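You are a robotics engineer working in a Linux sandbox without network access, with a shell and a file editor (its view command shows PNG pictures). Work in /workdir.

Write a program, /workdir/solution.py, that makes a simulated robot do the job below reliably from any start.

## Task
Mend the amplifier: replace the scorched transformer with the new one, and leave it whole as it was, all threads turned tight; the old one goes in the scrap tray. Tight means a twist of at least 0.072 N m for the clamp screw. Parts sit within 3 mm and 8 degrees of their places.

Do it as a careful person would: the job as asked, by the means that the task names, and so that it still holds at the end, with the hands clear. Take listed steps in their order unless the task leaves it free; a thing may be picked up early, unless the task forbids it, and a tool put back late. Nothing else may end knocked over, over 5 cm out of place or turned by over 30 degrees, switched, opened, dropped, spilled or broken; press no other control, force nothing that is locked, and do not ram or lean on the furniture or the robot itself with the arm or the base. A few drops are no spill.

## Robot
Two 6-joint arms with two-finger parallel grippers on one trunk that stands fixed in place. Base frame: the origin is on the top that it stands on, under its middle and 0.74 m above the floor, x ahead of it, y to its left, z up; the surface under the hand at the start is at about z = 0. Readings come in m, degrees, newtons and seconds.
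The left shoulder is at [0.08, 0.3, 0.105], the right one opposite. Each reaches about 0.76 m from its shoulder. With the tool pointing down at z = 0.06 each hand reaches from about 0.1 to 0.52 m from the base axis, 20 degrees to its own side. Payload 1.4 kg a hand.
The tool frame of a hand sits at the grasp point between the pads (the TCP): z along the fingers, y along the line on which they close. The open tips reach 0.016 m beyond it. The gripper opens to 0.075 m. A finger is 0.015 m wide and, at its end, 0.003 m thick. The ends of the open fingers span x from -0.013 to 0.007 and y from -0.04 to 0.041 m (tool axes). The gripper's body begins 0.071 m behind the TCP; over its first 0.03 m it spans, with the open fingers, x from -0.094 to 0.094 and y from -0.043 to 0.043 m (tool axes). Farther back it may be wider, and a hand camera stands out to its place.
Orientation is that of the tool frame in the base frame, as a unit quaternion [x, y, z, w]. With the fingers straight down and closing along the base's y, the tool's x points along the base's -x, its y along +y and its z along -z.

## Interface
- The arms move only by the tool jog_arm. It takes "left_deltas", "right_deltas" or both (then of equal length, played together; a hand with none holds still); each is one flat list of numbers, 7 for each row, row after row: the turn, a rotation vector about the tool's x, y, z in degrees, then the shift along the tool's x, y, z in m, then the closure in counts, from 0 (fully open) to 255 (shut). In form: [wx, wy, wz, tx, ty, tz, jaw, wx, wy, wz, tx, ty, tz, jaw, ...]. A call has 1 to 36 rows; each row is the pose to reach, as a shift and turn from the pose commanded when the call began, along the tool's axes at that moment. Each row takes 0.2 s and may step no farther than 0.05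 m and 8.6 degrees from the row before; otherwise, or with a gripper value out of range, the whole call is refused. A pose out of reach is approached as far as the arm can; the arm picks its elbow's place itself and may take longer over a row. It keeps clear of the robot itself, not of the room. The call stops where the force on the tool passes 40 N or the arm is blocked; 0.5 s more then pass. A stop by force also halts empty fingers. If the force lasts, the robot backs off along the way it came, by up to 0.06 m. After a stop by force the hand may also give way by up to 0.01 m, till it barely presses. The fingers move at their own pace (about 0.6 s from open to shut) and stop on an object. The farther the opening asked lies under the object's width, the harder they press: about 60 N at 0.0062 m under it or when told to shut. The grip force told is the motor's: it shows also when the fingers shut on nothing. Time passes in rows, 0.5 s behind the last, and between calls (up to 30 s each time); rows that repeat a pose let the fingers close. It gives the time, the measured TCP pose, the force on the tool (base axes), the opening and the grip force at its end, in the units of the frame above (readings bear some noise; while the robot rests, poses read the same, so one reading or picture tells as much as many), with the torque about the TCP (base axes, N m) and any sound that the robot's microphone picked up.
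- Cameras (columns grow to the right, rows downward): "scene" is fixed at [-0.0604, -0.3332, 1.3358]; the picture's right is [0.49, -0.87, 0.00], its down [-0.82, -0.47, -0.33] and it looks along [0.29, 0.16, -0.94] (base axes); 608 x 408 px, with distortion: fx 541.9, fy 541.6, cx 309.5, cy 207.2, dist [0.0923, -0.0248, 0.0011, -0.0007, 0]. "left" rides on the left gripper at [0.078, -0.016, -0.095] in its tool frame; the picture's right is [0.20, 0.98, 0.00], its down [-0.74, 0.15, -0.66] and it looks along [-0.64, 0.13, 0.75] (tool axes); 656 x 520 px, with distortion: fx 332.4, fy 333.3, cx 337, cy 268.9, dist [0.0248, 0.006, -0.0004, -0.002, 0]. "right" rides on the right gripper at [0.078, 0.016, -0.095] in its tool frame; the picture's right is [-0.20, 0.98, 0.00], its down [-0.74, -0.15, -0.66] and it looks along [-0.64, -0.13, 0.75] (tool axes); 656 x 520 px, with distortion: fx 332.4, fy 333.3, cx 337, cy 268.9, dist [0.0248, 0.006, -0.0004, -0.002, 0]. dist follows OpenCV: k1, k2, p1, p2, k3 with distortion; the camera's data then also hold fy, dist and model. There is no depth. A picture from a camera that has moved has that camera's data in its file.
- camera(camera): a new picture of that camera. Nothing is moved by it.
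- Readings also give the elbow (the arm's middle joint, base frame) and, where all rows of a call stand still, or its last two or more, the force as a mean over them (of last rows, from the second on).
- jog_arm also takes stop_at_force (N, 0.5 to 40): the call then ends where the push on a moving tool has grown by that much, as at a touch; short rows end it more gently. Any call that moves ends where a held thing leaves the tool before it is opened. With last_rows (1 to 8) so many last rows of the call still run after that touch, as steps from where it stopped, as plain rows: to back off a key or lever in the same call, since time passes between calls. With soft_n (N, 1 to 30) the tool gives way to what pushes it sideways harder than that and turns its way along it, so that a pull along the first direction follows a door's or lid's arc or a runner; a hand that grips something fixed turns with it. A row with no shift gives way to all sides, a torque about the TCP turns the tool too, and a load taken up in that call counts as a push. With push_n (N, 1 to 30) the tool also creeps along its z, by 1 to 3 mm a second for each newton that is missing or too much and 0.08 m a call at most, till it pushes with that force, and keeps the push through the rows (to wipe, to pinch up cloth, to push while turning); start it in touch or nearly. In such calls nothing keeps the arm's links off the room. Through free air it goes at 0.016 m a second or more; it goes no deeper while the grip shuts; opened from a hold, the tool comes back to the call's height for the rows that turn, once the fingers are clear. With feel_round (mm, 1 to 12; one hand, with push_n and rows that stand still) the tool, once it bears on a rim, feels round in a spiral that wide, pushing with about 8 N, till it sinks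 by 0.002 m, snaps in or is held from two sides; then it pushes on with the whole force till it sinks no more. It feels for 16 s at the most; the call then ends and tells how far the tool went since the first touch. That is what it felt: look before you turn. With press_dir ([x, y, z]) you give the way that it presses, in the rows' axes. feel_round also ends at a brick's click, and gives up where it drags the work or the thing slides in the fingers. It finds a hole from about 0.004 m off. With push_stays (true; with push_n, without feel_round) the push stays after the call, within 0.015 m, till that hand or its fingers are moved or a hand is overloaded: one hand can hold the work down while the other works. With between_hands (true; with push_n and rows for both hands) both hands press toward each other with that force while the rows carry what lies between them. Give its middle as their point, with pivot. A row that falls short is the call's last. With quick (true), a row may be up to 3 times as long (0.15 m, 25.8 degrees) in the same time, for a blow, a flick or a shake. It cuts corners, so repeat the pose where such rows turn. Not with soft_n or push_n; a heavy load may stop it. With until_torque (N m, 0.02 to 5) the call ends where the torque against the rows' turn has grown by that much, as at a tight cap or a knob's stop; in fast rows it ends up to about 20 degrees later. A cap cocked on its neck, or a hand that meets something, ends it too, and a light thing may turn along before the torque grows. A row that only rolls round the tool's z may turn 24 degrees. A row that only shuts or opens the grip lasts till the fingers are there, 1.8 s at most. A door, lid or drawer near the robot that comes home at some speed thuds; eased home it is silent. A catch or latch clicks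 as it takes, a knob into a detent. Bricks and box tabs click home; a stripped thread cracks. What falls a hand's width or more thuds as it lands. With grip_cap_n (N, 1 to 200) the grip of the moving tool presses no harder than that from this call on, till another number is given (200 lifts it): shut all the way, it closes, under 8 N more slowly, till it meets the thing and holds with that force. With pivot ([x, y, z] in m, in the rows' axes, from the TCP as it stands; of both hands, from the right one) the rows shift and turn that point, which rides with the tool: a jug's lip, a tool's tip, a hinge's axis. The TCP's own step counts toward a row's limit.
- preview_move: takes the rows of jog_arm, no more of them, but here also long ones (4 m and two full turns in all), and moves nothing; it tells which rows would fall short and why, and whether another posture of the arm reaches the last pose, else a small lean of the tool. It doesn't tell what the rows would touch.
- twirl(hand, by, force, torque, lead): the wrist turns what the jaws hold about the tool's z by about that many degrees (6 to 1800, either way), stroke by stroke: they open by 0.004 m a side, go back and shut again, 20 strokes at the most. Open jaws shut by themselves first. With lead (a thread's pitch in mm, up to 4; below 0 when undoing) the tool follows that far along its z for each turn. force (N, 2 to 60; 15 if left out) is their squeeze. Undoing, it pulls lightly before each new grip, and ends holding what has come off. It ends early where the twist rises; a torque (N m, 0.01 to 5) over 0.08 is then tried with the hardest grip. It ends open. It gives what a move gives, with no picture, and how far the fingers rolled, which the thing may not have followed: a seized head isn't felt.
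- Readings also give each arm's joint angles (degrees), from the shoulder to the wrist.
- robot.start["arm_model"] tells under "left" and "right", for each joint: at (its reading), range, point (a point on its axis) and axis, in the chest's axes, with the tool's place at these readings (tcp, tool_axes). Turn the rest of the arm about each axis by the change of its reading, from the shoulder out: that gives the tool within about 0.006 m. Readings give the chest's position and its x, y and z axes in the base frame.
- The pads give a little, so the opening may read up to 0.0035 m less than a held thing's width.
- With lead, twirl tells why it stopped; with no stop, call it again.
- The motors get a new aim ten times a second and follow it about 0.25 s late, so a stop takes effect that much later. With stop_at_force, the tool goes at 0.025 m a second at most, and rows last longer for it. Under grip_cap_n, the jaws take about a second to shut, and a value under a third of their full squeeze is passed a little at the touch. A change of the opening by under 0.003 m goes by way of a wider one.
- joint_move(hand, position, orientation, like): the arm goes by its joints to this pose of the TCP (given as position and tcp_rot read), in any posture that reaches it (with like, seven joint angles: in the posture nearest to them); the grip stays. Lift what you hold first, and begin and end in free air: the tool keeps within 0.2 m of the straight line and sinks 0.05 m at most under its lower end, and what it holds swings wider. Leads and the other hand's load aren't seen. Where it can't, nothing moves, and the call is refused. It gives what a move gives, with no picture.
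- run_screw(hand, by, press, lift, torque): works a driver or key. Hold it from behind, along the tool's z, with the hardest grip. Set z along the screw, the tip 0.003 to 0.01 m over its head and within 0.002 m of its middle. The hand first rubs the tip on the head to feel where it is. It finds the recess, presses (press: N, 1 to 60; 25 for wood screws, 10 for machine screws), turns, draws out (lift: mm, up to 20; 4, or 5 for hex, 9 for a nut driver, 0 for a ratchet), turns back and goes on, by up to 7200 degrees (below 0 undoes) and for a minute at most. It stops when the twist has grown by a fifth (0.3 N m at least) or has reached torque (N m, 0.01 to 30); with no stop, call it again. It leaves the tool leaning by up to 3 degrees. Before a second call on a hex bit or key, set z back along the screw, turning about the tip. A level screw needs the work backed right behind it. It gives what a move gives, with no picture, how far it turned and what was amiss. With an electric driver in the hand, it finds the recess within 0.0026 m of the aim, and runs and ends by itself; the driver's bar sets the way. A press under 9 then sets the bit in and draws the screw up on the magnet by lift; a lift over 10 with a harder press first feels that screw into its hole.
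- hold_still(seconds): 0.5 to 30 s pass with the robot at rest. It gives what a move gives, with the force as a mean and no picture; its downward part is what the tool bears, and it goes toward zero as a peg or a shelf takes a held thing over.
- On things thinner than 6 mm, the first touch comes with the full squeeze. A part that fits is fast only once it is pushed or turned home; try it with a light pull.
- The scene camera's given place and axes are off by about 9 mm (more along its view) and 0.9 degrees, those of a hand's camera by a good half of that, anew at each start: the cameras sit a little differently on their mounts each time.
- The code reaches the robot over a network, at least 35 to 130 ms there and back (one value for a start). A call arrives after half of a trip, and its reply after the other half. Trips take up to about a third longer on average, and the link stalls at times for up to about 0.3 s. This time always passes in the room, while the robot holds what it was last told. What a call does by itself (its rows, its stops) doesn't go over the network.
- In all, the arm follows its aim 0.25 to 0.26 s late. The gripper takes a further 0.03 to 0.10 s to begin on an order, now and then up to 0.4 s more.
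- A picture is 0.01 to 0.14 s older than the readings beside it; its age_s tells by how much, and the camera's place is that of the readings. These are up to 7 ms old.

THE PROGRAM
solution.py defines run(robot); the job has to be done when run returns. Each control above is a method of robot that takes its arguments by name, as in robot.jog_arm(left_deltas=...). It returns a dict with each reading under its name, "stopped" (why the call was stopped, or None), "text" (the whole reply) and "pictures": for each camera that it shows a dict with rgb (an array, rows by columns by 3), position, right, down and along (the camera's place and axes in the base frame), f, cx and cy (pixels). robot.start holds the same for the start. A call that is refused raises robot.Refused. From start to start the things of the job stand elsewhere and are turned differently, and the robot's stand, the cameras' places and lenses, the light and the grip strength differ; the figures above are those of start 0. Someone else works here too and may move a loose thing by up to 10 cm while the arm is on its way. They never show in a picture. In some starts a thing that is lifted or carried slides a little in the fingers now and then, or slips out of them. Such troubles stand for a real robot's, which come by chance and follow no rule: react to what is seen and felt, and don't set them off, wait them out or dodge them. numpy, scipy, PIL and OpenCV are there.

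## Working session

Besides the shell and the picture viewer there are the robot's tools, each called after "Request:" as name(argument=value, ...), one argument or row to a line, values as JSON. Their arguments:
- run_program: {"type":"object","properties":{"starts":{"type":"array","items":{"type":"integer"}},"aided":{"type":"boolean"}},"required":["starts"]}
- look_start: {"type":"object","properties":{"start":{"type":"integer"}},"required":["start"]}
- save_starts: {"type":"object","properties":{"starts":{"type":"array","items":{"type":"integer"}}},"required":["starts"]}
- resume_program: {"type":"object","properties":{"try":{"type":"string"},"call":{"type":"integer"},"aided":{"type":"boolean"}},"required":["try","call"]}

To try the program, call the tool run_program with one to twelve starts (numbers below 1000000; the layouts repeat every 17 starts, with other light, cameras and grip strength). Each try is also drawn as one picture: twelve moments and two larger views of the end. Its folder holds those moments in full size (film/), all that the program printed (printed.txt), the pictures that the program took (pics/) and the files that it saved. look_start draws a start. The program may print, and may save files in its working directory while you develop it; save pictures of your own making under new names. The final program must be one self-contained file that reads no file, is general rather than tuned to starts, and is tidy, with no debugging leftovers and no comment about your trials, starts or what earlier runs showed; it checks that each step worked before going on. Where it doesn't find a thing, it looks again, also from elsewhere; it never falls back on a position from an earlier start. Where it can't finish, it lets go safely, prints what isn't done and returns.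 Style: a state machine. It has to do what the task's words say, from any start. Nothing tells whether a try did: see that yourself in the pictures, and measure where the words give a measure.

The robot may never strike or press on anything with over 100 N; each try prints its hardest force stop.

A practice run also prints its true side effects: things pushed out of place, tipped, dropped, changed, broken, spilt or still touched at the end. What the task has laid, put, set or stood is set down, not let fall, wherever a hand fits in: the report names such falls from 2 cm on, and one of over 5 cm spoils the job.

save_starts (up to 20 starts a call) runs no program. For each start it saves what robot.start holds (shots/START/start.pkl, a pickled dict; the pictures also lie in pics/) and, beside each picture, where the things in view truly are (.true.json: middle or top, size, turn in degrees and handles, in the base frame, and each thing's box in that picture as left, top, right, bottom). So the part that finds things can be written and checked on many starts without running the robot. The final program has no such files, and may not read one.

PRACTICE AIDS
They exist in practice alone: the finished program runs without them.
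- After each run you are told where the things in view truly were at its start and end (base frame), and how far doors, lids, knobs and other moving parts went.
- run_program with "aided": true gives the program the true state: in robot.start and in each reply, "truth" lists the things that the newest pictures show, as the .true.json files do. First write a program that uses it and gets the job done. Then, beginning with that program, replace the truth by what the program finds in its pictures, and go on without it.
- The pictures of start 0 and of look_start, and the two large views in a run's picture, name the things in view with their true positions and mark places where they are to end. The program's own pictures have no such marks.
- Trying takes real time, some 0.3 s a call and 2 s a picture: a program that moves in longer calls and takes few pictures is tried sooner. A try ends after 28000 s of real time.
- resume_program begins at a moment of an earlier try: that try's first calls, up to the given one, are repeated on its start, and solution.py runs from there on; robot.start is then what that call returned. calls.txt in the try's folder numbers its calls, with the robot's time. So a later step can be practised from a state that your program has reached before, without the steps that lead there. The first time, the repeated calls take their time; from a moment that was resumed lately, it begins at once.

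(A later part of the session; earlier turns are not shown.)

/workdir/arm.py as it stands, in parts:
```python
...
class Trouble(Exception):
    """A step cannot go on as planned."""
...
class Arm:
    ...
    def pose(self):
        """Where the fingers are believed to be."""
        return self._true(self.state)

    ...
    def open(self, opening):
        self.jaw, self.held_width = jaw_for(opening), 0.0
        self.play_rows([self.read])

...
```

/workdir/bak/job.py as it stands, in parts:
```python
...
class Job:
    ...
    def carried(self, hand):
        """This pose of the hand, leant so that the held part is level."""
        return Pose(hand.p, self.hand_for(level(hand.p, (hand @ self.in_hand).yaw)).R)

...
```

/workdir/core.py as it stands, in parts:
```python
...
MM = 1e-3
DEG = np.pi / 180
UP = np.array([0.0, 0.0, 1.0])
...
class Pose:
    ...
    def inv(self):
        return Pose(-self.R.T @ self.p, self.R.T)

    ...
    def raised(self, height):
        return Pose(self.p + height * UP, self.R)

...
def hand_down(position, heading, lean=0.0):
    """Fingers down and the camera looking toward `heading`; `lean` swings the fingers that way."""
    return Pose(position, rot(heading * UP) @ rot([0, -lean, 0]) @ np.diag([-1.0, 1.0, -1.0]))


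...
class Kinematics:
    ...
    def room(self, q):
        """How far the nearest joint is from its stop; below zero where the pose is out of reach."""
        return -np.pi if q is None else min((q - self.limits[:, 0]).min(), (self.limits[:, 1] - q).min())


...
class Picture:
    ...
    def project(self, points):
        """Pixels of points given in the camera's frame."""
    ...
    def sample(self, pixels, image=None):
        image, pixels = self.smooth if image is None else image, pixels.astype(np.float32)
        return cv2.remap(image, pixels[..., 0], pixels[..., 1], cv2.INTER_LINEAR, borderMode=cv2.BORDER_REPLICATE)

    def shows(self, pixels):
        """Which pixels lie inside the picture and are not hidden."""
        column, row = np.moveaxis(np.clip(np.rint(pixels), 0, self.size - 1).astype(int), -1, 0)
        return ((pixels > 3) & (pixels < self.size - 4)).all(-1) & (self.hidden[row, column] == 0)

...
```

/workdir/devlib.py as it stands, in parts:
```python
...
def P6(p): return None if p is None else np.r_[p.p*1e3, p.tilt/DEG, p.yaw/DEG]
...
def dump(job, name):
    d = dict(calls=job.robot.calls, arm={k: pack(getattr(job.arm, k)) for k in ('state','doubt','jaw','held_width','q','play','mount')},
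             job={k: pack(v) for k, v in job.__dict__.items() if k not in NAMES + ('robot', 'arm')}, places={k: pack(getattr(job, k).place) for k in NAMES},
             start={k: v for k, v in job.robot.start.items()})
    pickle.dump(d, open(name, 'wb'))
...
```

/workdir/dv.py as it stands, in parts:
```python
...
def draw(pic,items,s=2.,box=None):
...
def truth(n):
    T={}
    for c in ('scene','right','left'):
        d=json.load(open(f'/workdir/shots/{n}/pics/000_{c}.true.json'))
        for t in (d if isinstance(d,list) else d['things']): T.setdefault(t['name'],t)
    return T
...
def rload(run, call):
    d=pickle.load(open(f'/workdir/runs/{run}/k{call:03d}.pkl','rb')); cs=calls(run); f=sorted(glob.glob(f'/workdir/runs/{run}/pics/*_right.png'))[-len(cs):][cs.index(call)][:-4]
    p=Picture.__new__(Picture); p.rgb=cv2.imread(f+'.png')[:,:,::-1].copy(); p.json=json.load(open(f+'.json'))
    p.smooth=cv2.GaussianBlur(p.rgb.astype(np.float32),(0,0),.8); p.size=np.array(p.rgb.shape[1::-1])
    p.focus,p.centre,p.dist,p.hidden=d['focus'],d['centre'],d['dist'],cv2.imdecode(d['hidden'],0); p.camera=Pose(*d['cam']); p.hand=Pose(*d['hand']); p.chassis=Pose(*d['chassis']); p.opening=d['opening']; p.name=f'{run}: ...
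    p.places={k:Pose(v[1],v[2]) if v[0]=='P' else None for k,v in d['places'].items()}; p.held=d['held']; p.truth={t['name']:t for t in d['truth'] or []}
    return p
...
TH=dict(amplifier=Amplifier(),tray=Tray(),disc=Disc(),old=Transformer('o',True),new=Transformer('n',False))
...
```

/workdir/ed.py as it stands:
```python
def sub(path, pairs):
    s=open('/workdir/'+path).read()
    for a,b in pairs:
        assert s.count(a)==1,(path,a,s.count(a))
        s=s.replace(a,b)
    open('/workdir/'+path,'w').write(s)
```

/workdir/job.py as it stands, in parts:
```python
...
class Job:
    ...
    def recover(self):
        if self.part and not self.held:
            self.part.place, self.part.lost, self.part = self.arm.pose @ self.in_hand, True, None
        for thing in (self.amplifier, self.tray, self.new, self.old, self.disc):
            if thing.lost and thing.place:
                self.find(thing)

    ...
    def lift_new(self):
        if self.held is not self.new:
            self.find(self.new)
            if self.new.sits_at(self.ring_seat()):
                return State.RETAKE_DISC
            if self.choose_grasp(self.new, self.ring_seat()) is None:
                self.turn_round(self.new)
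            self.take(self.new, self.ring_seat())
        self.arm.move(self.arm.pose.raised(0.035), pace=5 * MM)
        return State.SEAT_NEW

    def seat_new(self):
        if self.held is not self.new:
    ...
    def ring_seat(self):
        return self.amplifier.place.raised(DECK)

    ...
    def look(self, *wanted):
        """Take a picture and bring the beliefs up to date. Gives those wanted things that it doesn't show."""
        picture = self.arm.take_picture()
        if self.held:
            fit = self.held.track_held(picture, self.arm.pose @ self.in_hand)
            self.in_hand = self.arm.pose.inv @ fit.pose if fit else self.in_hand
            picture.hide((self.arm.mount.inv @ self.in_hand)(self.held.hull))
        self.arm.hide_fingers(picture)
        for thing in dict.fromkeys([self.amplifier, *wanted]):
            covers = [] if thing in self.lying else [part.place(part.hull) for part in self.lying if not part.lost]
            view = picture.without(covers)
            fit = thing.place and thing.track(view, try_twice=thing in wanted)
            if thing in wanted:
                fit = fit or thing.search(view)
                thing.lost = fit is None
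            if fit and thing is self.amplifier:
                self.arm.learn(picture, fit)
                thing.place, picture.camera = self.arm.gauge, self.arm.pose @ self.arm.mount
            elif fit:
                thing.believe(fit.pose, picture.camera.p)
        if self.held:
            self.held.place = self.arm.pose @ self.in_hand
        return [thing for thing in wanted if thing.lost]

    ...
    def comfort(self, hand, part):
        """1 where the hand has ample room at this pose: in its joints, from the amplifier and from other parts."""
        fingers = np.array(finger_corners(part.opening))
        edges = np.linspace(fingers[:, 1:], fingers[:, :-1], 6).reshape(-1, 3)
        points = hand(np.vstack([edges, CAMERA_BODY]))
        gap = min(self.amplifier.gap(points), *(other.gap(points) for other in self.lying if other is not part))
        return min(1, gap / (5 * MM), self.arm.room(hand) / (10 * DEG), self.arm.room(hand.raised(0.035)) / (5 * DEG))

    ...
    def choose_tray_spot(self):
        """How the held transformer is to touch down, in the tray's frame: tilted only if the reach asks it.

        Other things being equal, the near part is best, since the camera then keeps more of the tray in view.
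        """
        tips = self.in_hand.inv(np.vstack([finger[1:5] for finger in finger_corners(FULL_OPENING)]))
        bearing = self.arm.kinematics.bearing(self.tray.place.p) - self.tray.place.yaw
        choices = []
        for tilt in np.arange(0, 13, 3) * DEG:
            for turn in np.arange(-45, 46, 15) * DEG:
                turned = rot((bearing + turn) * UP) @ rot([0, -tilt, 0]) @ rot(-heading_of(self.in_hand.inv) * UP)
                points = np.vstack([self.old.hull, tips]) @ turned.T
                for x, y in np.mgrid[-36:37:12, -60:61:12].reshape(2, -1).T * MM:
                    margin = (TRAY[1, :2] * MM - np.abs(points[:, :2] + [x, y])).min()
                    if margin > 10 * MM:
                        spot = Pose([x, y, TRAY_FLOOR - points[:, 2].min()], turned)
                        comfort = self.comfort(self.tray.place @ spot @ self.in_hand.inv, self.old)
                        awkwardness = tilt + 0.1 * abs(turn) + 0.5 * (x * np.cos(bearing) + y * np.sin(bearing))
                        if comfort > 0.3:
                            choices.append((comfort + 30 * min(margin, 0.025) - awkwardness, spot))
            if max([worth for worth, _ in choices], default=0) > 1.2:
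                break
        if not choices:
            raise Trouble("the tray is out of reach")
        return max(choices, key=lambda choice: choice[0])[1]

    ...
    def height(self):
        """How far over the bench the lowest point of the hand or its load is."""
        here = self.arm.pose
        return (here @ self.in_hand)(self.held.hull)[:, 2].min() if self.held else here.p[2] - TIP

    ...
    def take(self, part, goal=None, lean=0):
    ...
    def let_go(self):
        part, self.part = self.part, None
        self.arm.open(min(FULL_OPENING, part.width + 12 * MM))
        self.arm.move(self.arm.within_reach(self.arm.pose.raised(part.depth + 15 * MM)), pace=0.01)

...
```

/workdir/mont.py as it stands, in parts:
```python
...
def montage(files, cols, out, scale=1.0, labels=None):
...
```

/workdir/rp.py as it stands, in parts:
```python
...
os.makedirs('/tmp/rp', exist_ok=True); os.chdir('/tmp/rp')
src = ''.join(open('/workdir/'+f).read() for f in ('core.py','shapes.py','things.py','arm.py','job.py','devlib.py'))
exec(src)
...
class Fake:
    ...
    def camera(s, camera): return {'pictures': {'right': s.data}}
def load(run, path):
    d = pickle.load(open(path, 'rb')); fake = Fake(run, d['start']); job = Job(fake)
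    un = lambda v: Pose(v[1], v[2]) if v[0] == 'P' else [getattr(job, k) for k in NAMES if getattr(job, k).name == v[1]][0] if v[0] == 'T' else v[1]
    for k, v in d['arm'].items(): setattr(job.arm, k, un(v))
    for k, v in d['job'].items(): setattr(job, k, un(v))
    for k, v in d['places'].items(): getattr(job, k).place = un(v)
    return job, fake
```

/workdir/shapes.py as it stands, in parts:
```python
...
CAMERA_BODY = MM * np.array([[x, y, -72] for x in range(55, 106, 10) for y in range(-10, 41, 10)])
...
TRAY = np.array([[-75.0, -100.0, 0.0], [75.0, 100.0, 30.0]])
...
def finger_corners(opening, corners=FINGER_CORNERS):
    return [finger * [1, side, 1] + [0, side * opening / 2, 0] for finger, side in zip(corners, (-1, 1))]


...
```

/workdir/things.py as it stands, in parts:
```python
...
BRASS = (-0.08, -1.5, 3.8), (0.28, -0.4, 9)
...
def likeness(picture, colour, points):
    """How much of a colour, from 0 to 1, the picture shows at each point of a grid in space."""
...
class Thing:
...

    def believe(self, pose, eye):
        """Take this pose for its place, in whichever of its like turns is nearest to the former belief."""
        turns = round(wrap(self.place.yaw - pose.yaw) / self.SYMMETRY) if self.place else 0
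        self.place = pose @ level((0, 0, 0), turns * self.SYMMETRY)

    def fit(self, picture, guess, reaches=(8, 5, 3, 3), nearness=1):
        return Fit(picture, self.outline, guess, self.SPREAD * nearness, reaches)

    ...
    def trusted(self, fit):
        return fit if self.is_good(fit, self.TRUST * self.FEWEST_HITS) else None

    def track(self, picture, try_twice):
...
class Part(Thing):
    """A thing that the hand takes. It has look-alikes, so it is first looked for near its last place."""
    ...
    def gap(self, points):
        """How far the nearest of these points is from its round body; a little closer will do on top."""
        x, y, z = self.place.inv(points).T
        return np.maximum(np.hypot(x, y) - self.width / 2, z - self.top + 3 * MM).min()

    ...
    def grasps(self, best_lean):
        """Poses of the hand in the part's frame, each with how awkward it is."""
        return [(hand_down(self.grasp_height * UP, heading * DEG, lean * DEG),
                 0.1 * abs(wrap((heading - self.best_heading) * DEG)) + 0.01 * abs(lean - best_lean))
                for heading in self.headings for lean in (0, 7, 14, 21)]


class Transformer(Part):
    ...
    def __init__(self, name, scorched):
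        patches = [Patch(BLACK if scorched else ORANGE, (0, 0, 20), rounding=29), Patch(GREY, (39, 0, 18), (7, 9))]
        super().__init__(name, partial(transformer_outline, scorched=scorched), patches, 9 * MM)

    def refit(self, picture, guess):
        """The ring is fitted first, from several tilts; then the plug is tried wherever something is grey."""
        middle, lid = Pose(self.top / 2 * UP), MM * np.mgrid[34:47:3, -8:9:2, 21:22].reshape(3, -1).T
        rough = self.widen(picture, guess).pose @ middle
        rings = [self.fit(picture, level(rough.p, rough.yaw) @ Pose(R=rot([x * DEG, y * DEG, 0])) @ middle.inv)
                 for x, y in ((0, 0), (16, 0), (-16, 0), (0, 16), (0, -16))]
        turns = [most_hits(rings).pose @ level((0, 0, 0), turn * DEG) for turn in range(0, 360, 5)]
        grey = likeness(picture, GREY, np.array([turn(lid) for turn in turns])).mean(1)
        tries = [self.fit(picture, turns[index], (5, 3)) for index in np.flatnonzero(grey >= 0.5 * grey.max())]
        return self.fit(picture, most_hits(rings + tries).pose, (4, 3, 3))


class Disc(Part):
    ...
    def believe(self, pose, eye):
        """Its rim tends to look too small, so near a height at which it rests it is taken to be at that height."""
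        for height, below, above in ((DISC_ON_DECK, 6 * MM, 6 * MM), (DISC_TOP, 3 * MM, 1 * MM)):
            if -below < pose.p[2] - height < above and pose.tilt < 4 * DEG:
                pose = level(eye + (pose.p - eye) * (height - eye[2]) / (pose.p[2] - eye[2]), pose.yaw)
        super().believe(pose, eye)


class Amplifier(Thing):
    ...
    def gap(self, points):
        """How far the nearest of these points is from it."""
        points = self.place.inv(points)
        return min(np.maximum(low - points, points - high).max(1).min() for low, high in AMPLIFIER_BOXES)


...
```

```bash
cd /workdir && grep -E "^ L|^==|TROUBLE|DROP" runs/048_start23/log.txt | awk '/DROP new/{f=1} f' | cut -c1-300 | head -50
```

```text
DROP new transformer 0.71
!! TROUBLE dropped ['seat_new:1021', 'insert:1263', 'travel:1205', 'swing:800', 'play_rows:1455']
 L194 tip [  9.6 -49.7 133.8] amp 293/357 [ 1.5 -0.3 -0.2  0.  -0.2 -0.1] | new - | SEARCH new 100/130 [ 233.6 -292.5   25.     8.7 -107.8] TRUE [ 237. -293.   41.] 173 -107.0
== SEAT_NEW call 194 03:22:56
== LIFT_NEW call 194 03:22:56
 L196 tip [ 71.2 -44.8 134.2] amp 320/361 [ 0.9 -0.4 -0.6 -0.3 -0.2  0.1] | new 96/120 [-0.3  0.1  0.3 -0.3  0.1 -2.9] TRUE [ 237. -293.   41.] 173 -107.0
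 L199 tip [ 69.6 -53.7  88.8] amp 255/274 [ 0.8  0.5  0.5  0.5 -0.1 -0. ] | new 94/125 [-1.1  1.4 -0.4  2.2  2.5  4.1] TRUE [ 237. -293.   41.] 173 -107.0
 L201 tip [ 69.6 -52.9  65.5] amp 190/223 [-0.2 -0.   0.2  0.1 -0.1  0. ] | new 96/113 [ 0.  -1.   1.3 -4.1 -0.9  1.6] TRUE [ 237. -293.   41.] 173 -107.0
 L203 tip [ 68.6 -54.   65.6] amp 194/224 [ 0.4  0.8  0.2  0.2 -0.2  0.1] | new 85/125 [-0.1  0.5  0.1  6.1  0.8 -1.7] TRUE [ 237. -293.   41.] 173 -107.0
 L205 tip [ 70.5 -54.6  66.4] amp 160/187 [-0.1 -0.  -0.3  0.1  0.   0.1] | new 107/124 [ 0.2 -0.  -0.6 -4.5 -1.2  1.4] TRUE [ 237. -293.   41.] 173 -107.0
 L207 tip [ 67.3 -53.4  66.4] amp 191/221 [-0.1 -0.2  0.2  0.2 -0.  -0.1] | new 92/124 [-0.5  0.5  0.   5.8  2.5 -1.8] TRUE [ 237. -293.   41.] 173 -107.0
 L209 tip [ 69.8 -53.7  65.3] amp 183/213 [ 0.5  0.3  0.1 -0.  -0.1  0.1] | new 98/113 [ 0.5 -0.6  0.1 -5.4 -2.5  1.9] TRUE [ 237. -293.   41.] 173 -107.0
 L211 tip [ 67.9 -54.   66.3] amp 190/220 [-0.2  0.4  0.2  0.3 -0.   0. ] | new 92/124 [-0.6  0.7 -0.3  5.6  3.  -2. ] TRUE [ 237. -293.   41.] 173 -107.0
 L213 tip [ 69.1 -53.3  33.1] amp 109/137 [-0.2 -0.6  0.5  0.1 -0.1 -0.1] | new 87/123 [ 0.3 -1.   1.  -5.8 -2.4  2.6] TRUE [ 237. -293.   41.] 173 -107.0
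 L215 tip [ 68.6 -53.1  33.5] amp 101/130 [-0.7  0.2 -0.   0.  -0.   0. ] | new 97/124 [-0.4  1.1 -0.7  5.8  1.3 -2.3] TRUE [ 237. -293.   41.] 173 -107.0
 L217 tip [ 69.5 -54.5  32.7] amp 79/108 [ 0.3  0.3  0.1  0.2 -0.1  0.1] | new 85/120 [ 0.3 -1.   0.5 -6.  -0.5  2.7] TRUE [ 237. -293.   41.] 173 -107.0
 L219 tip [ 67.9 -53.8  33.4] amp 104/128 [-0.1  0.3  0.2  0.1 -0.1  0. ] | new 77/124 [-0.   0.   0.1 -0.1 -0.7  0.2] TRUE [ 237. -293.   41.] 173 -107.0
 L221 tip [ 68.  -54.1  33.3] new 93/124 [ 0.6  1.  -0.4  6.   0.9 -2.9] | amp 114/139 [-0.1  0.2  0.3  0.1 -0.   0.1] HELD in [ 0.1 -0.7 24.4] at [ 68.8 -53.1  26.    3.5 -25.4] TRUE [ 238. -293.   41.] 173 -107.0
== SEAT_NEW call 222 03:23:48
 L225 tip [-1.2 -2.6 96.8] new 102/124 [-0.1  0.3 -0.2  0.7  0.1 -0.1] | amp 127/151 [ 1.   0.2  0.4  0.4 -0.3 -0.1] HELD in [-0.2 -0.8 24.5] at [-1.2 -1.9 89.2  1.  -0.2] TRUE [ 283. -216.  105.] 174 -82.0
 L227 tip [-0.5 -1.5 58.6] new 97/124 [-0.3  0.1 -0.5 -0.   0.6  0. ] | amp 128/148 [-0.3  0.4  0.2  0.5 -0.   0. ] HELD in [-0.5 -0.6 25. ] at [-0.5 -1.  50.6  0.8 -0. ] TRUE [ 284. -217.   67.] 174 -82.0
 L229 tip [ 0.1  0.5 57. ] new 94/125 [-0.1  0.  -0.2 -0.1  0.4 -0.1] | amp 126/145 [-0.4  0.3  0.   0.2 -0.   0.1] HELD in [-0.7 -0.5 25.1] at [ 0.1  0.9 48.9  0.5  0. ] TRUE [ 286. -217.   65.] 173 -82.0
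 L231 tip [-0.2 -0.6 56.6] new 93/124 [ 0.2 -0.1  0.2 -0.2 -0.3  0.1] | amp 126/145 [ 0.2  0.   0.2  0.1 -0.   0. ] HELD in [-0.4 -0.6 24.9] at [ 0.   0.  48.7  0.6  0.2] TRUE [ 285. -217.   65.] 173 -81.0
 L233 tip [ 1.6 -0.1 53.7] new 93/124 [-0.6  0.7  0.1  2.   2.  -0.2] | amp 122/142 [-0.2 -0.1 -0.2  0.   0.  -0.1] HELD in [-1.3 -0.6 24.8] at [ 1.   0.1 45.8  2.4 -0.2] TRUE [ 286. -219.   61.] 176 -82.0
 L235 tip [-0.6 -0.6 54.5] new 98/125 [ 0.2 -0.1  0.2 -0.2 -0.5  0.1] | amp 128/145 [ 0.3  0.6  0.3  0.3 -0.1  0.1] HELD in [-1.1 -0.7 24.6] at [-0.9 -0.1 46.8  0.2 -0. ] TRUE [ 285. -216.   62.] 174 -82.0
 L237 tip [-0.1 -0.2 56.6] new 96/124 [-0.1  0.  -0.1  0.1  0.6 -0.2] | amp 128/147 [-0.5  0.3  0.1  0.2 -0.1  0.1] HELD in [-1.2 -0.6 24.7] at [-0.4  0.2 48.8  0.4 -0.3] TRUE [ 285. -217.   64.] 174 -82.0
 L239 tip [-0.5 -1.7 48.8] new 98/124 [ 0.1  0.2  0.1  0.4 -0.5  0. ] | amp 118/139 [ 0.1 -0.6  0.4 -0.1 -0.1 -0.1] HELD in [-1.2 -0.8 24.6] at [-1.  -1.2 41.1  0.9 -0.1] TRUE [ 284. -217.   57.] 174 -81.0
 L241 tip [-0.6 -1.6 41.1] new 98/125 [ 0.1 -0.2  0.3 -0.4 -0.3  0.1] | amp 121/137 [ 0.4 -0.6 -0.1  0.1 -0.1 -0.2] HELD in [-1.  -0.8 24.3] at [-0.9 -1.  33.8  0.2  0.3] TRUE [ 284. -217.   49.] 174 -81.0
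 L243 tip [-0.7 -1.6 40.1] new 97/125 [ 0.1 -0.1  0.  -0.2 -0.2  0.1] | amp 118/136 [ 0.3  0.2  0.2  0.1 -0.2  0. ] HELD in [-0.9 -0.8 24.3] at [-0.8 -1.  32.8  0.3  0.1] TRUE [ 284. -217.   48.] 174 -81.0
 L245 tip [-0.6 -1.6 40. ] new 98/125 [-0.   0.  -0.   0.1  0.2 -0.1] | amp 121/135 [-0.1 -0.3  0.2  0.1 -0.1 -0. ] HELD in [-0.9 -0.8 24.3] at [-0.8 -1.1 32.6  0.3 -0.1] TRUE [ 284. -217.   48.] 174 -82.0
 L247 tip [-0.6 -1.6 40.8] new 95/124 [-0.   0.   0.1  0.1  0.2 -0.1] | amp 119/136 [ 0.3  0.2  0.2  0.  -0.2 -0. ] HELD in [-1.  -0.8 24.2] at [-0.9 -1.  33.5  0.7 -0.3] TRUE [ 284. -217.   49.] 175 -82.0
 L249 tip [-0.5 -1.6 34.2] new 94/125 [ 0.1  0.   0.1  0.  -0.3  0.1] | amp 117/131 [ 0.1 -1.  -0.2  0.1 -0.1 -0.2] HELD in [-0.9 -0.8 24.1] at [-0.7 -0.9 27.   0.2  0.3] TRUE [ 284. -217.   42.] 174 -81.0
 L253 tip [ 0.7 -1.4 70.3] amp 133/151 [-0.6  1.8 -0.2  0.3  0.   0.3] | new 93/125 [-0.7  0.3 -1.2  4.   4.7 -1.1] TRUE [ 284. -217.   40.] 176 -81.0
!! TROUBLE the new transformer doesn't sit right ['seat_new:1021', 'insert:1274']
== SEAT_NEW call 253 03:25:16
== LIFT_NEW call 253 03:25:16
 L256 tip [  9.9 -51.2 132.8] amp 271/310 [ 1.2 -0.1 -0.1 -0.1 -0.1  0.1] | new 108/124 [ 1.7 -0.9 -1.  -6.  -4.8 -2.7] TRUE [ 284. -217.   40.] 176 -81.0
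== RETAKE_DISC call 256 03:25:23
 L259 tip [-62.9 -40.5  89.9] amp 151/171 [ 0.1  0.3  0.5  0.4  0.  -0.1] | cla 64/64 [-0.4 -0.5 -2.9  0.3 -1.  -0. ] TRUE [ 232. -153.   29.] 0 -82.0
 L261 tip [-62.  -42.4  54.4] amp 125/141 [ 0.1 -0.1  0.4  0.2 -0.  -0. ] | cla 59/64 [ 0.8  0.4 -1.7  0.  -0.8  0. ] TRUE [ 232. -153.   29.] 0 -82.0
 L263 tip [-61.3 -42.8  31. ] amp 91/105 [-0.4  0.1  0.4  0.1  0.1  0. ] | cla 54/64 [-0.2  0.3 -0.6  0.2 -1.5 -0. ] TRUE [ 232. -153.   29.] 0 -82.0
 L265 tip [-61.1 -42.9  30.6] cla 59/64 [ 1.3 -0.6 -0.5 -0.  -1.9 -0. ] | amp 89/104 [-0.  -0.2  0.1  0.2  0.1 -0. ] HELD in [-0.7 -0.5 12.4] at [-61.1 -42.   35.1   1.9  -0.8] TRUE [ 233. -154.   29.] 1 -82.0
== SEAT_DISC call 266 03:25:46
 L269 tip [ 0.1 -0.3 74.7] cla 57/64 [-0.3 -0.1  0.5  0.   0.1 -0. ] | amp 189/219 [-0.3 -0.  -0.2 -0.  -0.   0.1] HELD in [-0.5 -0.3 12. ] at [ 0.2  0.4 79.7  0.1 -0.5] TRUE [ 284. -208.   73.] 2 -81.0
 L271 tip [-0.5 -1.4 64.6] cla 57/64 [-0.1 -0.1  0.3 -0.2  0.1 -0. ] | amp 151/181 [-0.3  0.1  0.1 -0.1 -0.1 -0.1] HELD in [-0.3 -0.3 11.7] at [-0.3 -0.8 69.9  0.2  0. ] TRUE [ 282. -208.   63.] 1 -81.0
 L273 tip [-0.2 -0.7 63.9] cla 56/64 [-0.  -0.   0.  -0.   0.1 -0. ] | amp 150/176 [ 0.1 -0.1  0.1 -0.  -0.1 -0. ] HELD in [-0.3 -0.3 11.7] at [-0.  -0.1 69.1  0.3  0.3] TRUE [ 283. -208.   62.] 2 -81.0
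 L275 tip [-0.8 -0.7 58.6] cla 59/64 [ 0.1  0.  -0.2 -0.  -0.1 -0. ] | amp 144/166 [-0.  -0.6 -0.1 -0.1  0.1 -0. ] HELD in [-0.4 -0.4 11.9] at [-0.6  0.  63.6  0.5  0. ] TRUE [ 283. -207.   57.] 1 -81.0
 L279 tip [-0.3 -0.8 85.3] amp 224/252 [ 0.4  0.6  0.2  0.1  0.  -0. ] | cla 64/64 [-0.1  0.9 -2.8 -3.9 -1.  -0. ] TRUE [ 283. -207.   55.] 4 -81.0
```

```bash
cd /workdir && cat > t30.py <<'EOF'
from rp import *
for run, call in (('048_start20',158),('048_start21',152),('048_start28',146)):
    job, fake = load(run, f'/workdir/runs/{run}/job_{call}.pkl')
    part = job.old
    print(run, 'old in amp', P6(job.amplifier.place.inv@part.place), 'in tray', P6(job.tray.place.inv@part.place), 'dist', np.linalg.norm((part.place.p-job.arm.kinematics.points[0])[:2]))
    res=[]
    for heading in part.headings:
        for lean in (-21,-14,-7,0,7,14,21,28,35):
            hand = part.place@hand_down(part.grasp_height*UP, heading*DEG, lean*DEG)
            fingers = np.array(finger_corners(part.opening))
            edges = np.linspace(fingers[:, 1:], fingers[:, :-1], 6).reshape(-1, 3)
            points = hand(np.vstack([edges, CAMERA_BODY]))
            res.append((job.comfort(hand,part), heading, lean, job.amplifier.gap(points)*1e3, job.arm.room(hand)/DEG, job.arm.room(hand.raised(.035))/DEG, 180-hand.tilt/DEG))
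    for r in sorted(res)[::-1][:6]: print(np.array(r))
EOF
python t30.py; cat > t31.py <<'EOF'
from dv import *
ims=[]
for run,c in (('048_start23',201),('048_start23',256),('048_start23',213),('048_start27',164),('048_start21',152),('048_start20',158)):
    p=rload(run,c); k='new' if '23' in run else 'old'
    ims.append(draw(p,[(TH[k].outline,p.places[k])],1.))
montage(ims,3,'/workdir/view/a.png',.8,None)
EOF
python t31.py
```

```text
048_start20 old in amp [-106.3  -30.    17.7   32.    14.4] in tray [-109.8  -45.6   16.5   32.  -168.4] dist 0.4359858111701888
[  1.  150.   35.    9.1  19.6  11.5   9.2]
[  1.  135.   35.   10.6  23.   15.1  17.1]
[  0.8 165.   35.   17.1  12.8   4.    3. ]
[ -0.2 135.   28.   11.2   8.8  -0.8  15.7]
[ -0.9 150.   28.    7.2   6.1  -4.5   8.8]
[ -1.9 180.   35.   10.3   1.9  -9.7   8.4]
048_start21 old in amp [-58.7 137.3  -0.    0.7  -0.7] in tray [137.5 -57.7   2.9   1.3  55.8] dist 0.4484361299128266
[ -0.1 135.    0.   -0.7  12.5   3.4   0.7]
[ -0.5 225.  -21.   -2.7   7.    7.   21.2]
[ -0.6 225.  -14.   -2.8   5.4   5.4  14.2]
[ -0.6 225.   -7.   -3.2   3.4   3.4   7.3]
[ -0.7 135.    7.   -3.5  24.3  16.6   7.7]
[-0.8 30.  35.  -3.9 32.7 25.5 35.1]
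048_start28 old in amp [-223.9  108.5   15.6   12.5  -13.6] in tray [-44.5   5.8  15.1  13.1 178.1] dist 0.511043647512303
[  1.  195.   35.    8.7  23.7  13.2  22.9]
[  1.  180.   35.   10.6  33.8  25.3  22.6]
[  1.  165.   35.   27.2  39.3  31.2  23.5]
[  1.  165.   28.   26.3  23.   10.5  16.6]
[  1.  150.   35.   39.9  40.7  32.7  25.4]
[  1.  150.   28.   48.3  24.3  12.6  18.8]
```

View /workdir/view/a.png

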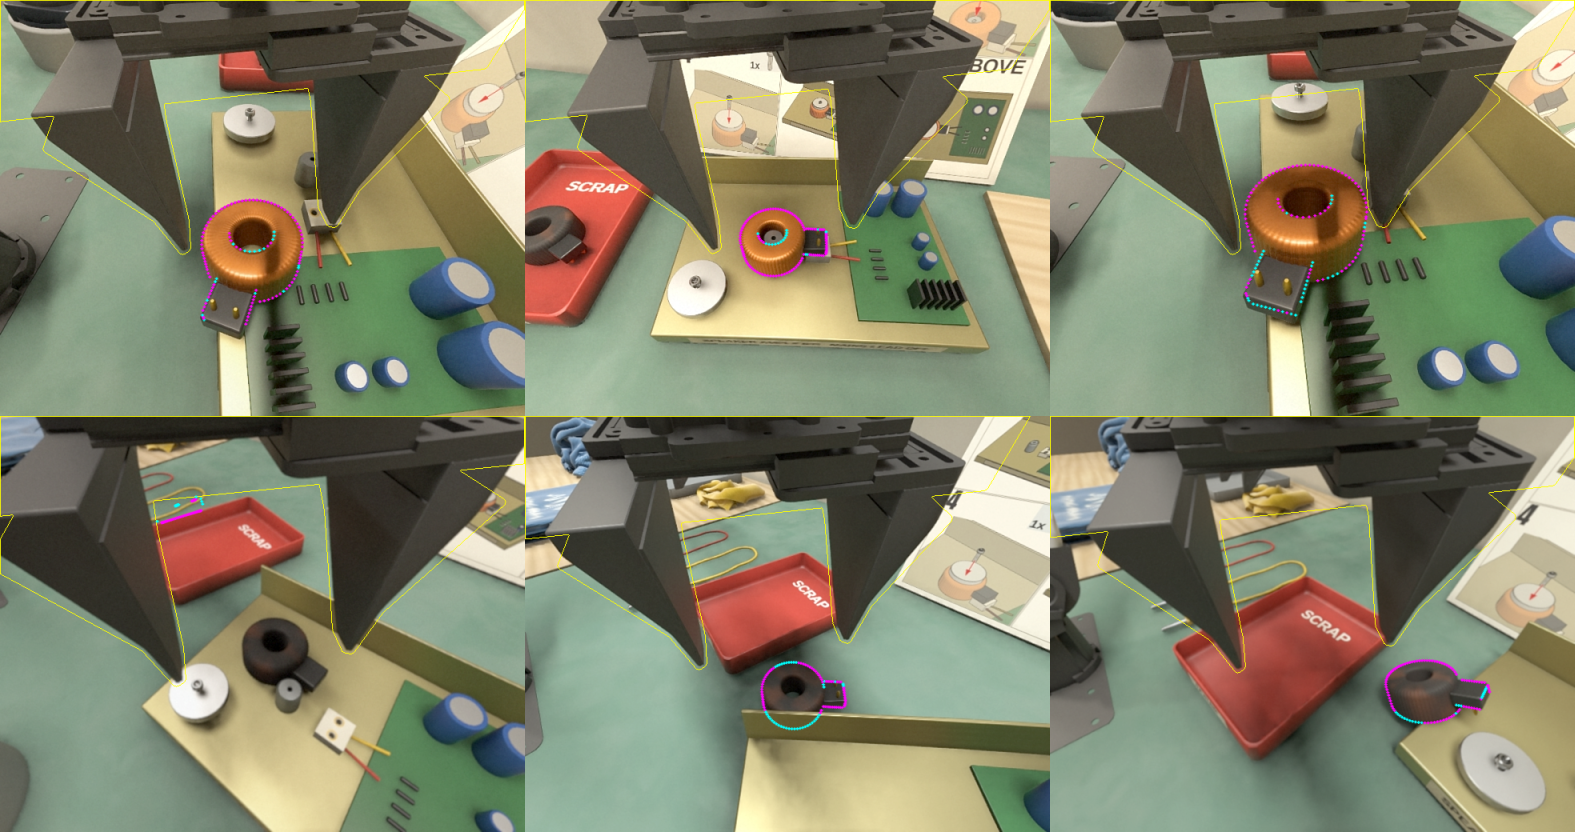

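```bash
cd /workdir && grep -E "^ L(164|176|188) " runs/048_start27/log.txt | cut -c1-250; cat > t32.py <<'EOF'
from dv import *
from multiprocessing import Pool
PINS = MM*np.array([[[x,y,z] for z in np.arange(21,27.1,1.)] for x in np.arange(34,45,1.) for y in np.arange(-7,7.1,1.)])
LID = MM*np.mgrid[33:44.1:1,-7:7.1:1,21:22].reshape(3,-1).T[None]
def score(p):
    P=p.places['new']; pts=P(LID); c=p.camera.inv(pts); px=p.project(c)
    if p.shows(px).mean()<.9 or c[...,2].min()<.03: return None
    r,g,b=np.moveaxis(np.log(p.sample(px)+5),-1,0)
    return likeness(p,BRASS,pts).mean(), np.sort((g-b).ravel())[-8]-np.median(g-b), c[...,2].mean()
def one(run):
    out=[]
    L=open(f'/workdir/runs/{run}/log.txt').read().split('\n')
    for l in L:
        if l.startswith(' L') and ' new ' in l and ' new -' not in l:
            c=int(l.split()[0][1:])
            try: p=rload(run,c)
            except Exception as e: continue
            s=score(p)
            if s: out.append((run,c,*s, p.truth.get('new transformer',{}).get('tilt',-1), 'HELD' in l))
    return out
runs=[os.path.basename(d) for d in sorted(glob.glob('/workdir/runs/04[078]_*')) if os.path.exists(d+'/log.txt')]
R=sum(Pool(4).map(one,runs),[])
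pickle.dump(R,open('/tmp/pins.pkl','wb'))
up=[r for r in R if r[5]<90]; dn=[r for r in R if r[5]>=90]
print(len(up),len(dn))
print('upright worst by brass'); [print(r[0],r[1],np.array(r[2:5]),r[5:]) for r in sorted(up,key=lambda r:-r[2])[:8]]
print('upright worst by contrast'); [print(r[0],r[1],np.array(r[2:5]),r[5:]) for r in sorted(up,key=lambda r:-r[3])[:8]]
print('flipped'); [print(r[0],r[1],np.array(r[2:5]),r[5:]) for r in dn[::2]]
EOF
nproc; python t32.py
```

```text
 L164 tip [ -2.5 -34.2 131.5] amp 223/247 [ 1.2 -0.3  0.5 -0.  -0.3 -0.1] | sco 44/58 [-27.8  -4.2 -22.9 -26.4   7.9   6.5] TRUE [ 243. -101.   37.] 0 -89.0
 L176 tip [ -1.8 -34.1 132.5] amp 222/249 [ 1.2 -0.3  0.4 -0.  -0.2 -0.2] | sco 48/61 [ 0.3  0.2 -0.2 -0.2 -0.1 -1.1] TRUE [ 243. -101.   37.] 0 -89.0
 L188 tip [ -2.1 -33.4 133.5] amp 221/248 [ 1.  -0.4  0.7  0.  -0.2 -0.1] | sco 47/63 [-0.8  0.3  0.2 -0.1  0.3  0.4] TRUE [ 243. -101.   37.] 0 -89.0
2
164 24
upright worst by brass
048_start19 236 [0.68 0.43 0.23] (0, False)
047_start127 4 [0.   0.14 0.36] (0, False)
048_start21 4 [0.   0.53 0.34] (0, False)
048_start19 4 [0.   0.17 0.3 ] (0, False)
048_start25 4 [0.   0.14 0.35] (0, False)
048_start20 8 [0.   0.38 0.25] (13, False)
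047_start126 4 [0.   0.03 0.21] (0, False)
047_start126 152 [0.   0.02 0.23] (0, False)
upright worst by contrast
048_start18 267 [0.   0.7  0.14] (12, False)
047_start137 163 [0.   0.64 0.16] (0, False)
048_start18 192 [0.   0.64 0.15] (0, False)
048_start23 186 [0.   0.62 0.16] (0, False)
047_start137 4 [0.   0.56 0.31] (0, False)
048_start18 4 [0.   0.53 0.29] (0, False)
048_start21 4 [0.   0.53 0.34] (0, False)
048_start19 236 [0.68 0.43 0.23] (0, False)
flipped
048_start23 196 [0.06 0.36 0.19] (173, False)
048_start23 201 [0.09 1.02 0.13] (173, False)
048_start23 205 [0.1  1.11 0.13] (173, False)
048_start23 209 [0.11 1.13 0.13] (173, False)
048_start23 213 [0.1  1.27 0.1 ] (173, False)
048_start23 217 [0.08 1.24 0.1 ] (173, False)
048_start23 253 [0.08 0.84 0.14] (176, False)
048_start26 215 [0.   0.65 0.26] (90, False)
048_start26 222 [0.02 0.55 0.26] (90, False)
048_start26 229 [0.02 0.54 0.26] (90, False)
048_start26 236 [0.02 0.56 0.26] (90, False)
048_start26 243 [0.02 1.07 0.21] (90, False)
```

```bash
cd /workdir && cat > s8.py <<'EOF'
from ed import sub
sub('things.py', [
("""    def believe(self, pose, eye):
        \"\"\"Take this pose""", """    def believe(self, pose, picture):
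        \"\"\"Take this pose"""),
("""        return fit if self.is_good(fit, self.TRUST * self.FEWEST_HITS) else None
""", """        return fit if self.is_good(fit, self.FEWEST_HITS * (1 if self.lost else self.TRUST)) else None
"""),
("""        \"\"\"Poses of the hand in the part's frame, each with how awkward it is.\"\"\"
        return""", """        \"\"\"Poses of the hand in the part's frame, each with how awkward it is. A tilted part allows more lean.\"\"\"
        leans = [lean for lean in range(0, 36, 7) if lean < 22 + self.place.tilt / DEG]
        return"""),
("for lean in (0, 7, 14, 21)]", "for lean in leans]"),
("""scorched=scorched), patches, 9 * MM)

""", """scorched=scorched), patches, 9 * MM)
        self.pins_up = False

    def believe(self, pose, picture):
        \"\"\"Upside down it has the same outline, but its pins then show as specks of brass on the plug.\"\"\"
        super().believe(pose, picture)
        lid = MM * np.mgrid[33:45, -7:8, 21:22].reshape(3, 1, -1).T
        self.pins_up = 0.04 < likeness(picture, BRASS, pose(lid)).mean() < 0.2

    def is_good(self, fit, fewest_hits):
        afloat = self.lost and fit.pose(self.hull)[:, 2].min() > 0.05
        return super().is_good(fit, fewest_hits) and not afloat

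"""),
("""    def believe(self, pose, eye):
        \"\"\"Its rim tends to look too small, so near a height at which it rests it is taken to be at that height.\"\"\"
""", """    def believe(self, pose, picture):
        \"\"\"Its rim tends to look too small, so near a height at which it rests it is taken to be at that height.\"\"\"
        eye = picture.camera.p
"""),
("        super().believe(pose, eye)\n", "        super().believe(pose, picture)\n"),
])
sub('job.py', [
("thing.believe(fit.pose, picture.camera.p)", "thing.believe(fit.pose, view)"),
("""        if self.part and not self.held:
            self.part.place, self.part.lost, self.part = self.arm.pose @ self.in_hand, True, None
""", """        \"\"\"Find whatever is lost. A part that has slipped out may lie anywhere along the way it was carried.\"\"\"
        if self.part and not self.held:
            part, self.part = self.part, None
            part.place, part.lost = self.arm.pose @ self.in_hand, True
            part.search_range = Part.search_range + np.linalg.norm((part.place.p - self.taken_from.p)[:2])
"""),
("""            self.take(self.new, self.ring_seat())
""", """            self.take(self.new, self.ring_seat())
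            if self.new.pins_up:
                self.let_go()
                raise Trouble("the new transformer lies upside down")
"""),
("""        \"\"\"1 where the hand has ample room at this pose: in its joints, from the amplifier and from other parts.\"\"\"
""", """        \"\"\"1 where the hand has ample room at this pose: in its joints and from the things around it.\"\"\"
"""),
("""        gap = min(self.amplifier.gap(points), *(other.gap(points) for other in self.lying if other is not part))
""", """        gap = min(self.amplifier.gap(points), hand(CAMERA_BODY)[:, 2].min() - TRAY[1, 2] * MM,
                  *(other.gap(points) for other in self.lying if other is not part))
"""),
("for tilt in np.arange(0, 13, 3) * DEG:", "for tilt in np.array([0, 3, 6, 9, 12, -6, -12]) * DEG:"),
("awkwardness = tilt + 0.1 * abs(turn)", "awkwardness = abs(tilt) + 0.1 * abs(turn)"),
("tilted only if the reach asks it.\n\n        Other", "tilted only if the hand needs it.\n\n        Other"),
])
EOF
python s8.py && sh mk && python -c "import solution" && awk 'length>120' core.py shapes.py things.py arm.py job.py | wc -l; grep -n "view = picture.without" -B3 -A12 job.py
```

```text
0
233-        self.arm.hide_fingers(picture)
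234-        for thing in dict.fromkeys([self.amplifier, *wanted]):
235-            covers = [] if thing in self.lying else [part.place(part.hull) for part in self.lying if not part.lost]
236:            view = picture.without(covers)
237-            fit = thing.place and thing.track(view, try_twice=thing in wanted)
238-            if thing in wanted:
239-                fit = fit or thing.search(view)
240-                thing.lost = fit is None
241-            if fit and thing is self.amplifier:
242-                self.arm.learn(picture, fit)
243-                thing.place, picture.camera = self.arm.gauge, self.arm.pose @ self.arm.mount
244-            elif fit:
245-                thing.believe(fit.pose, view)
246-        if self.held:
247-            self.held.place = self.arm.pose @ self.in_hand
248-        return [thing for thing in wanted if thing.lost]
```

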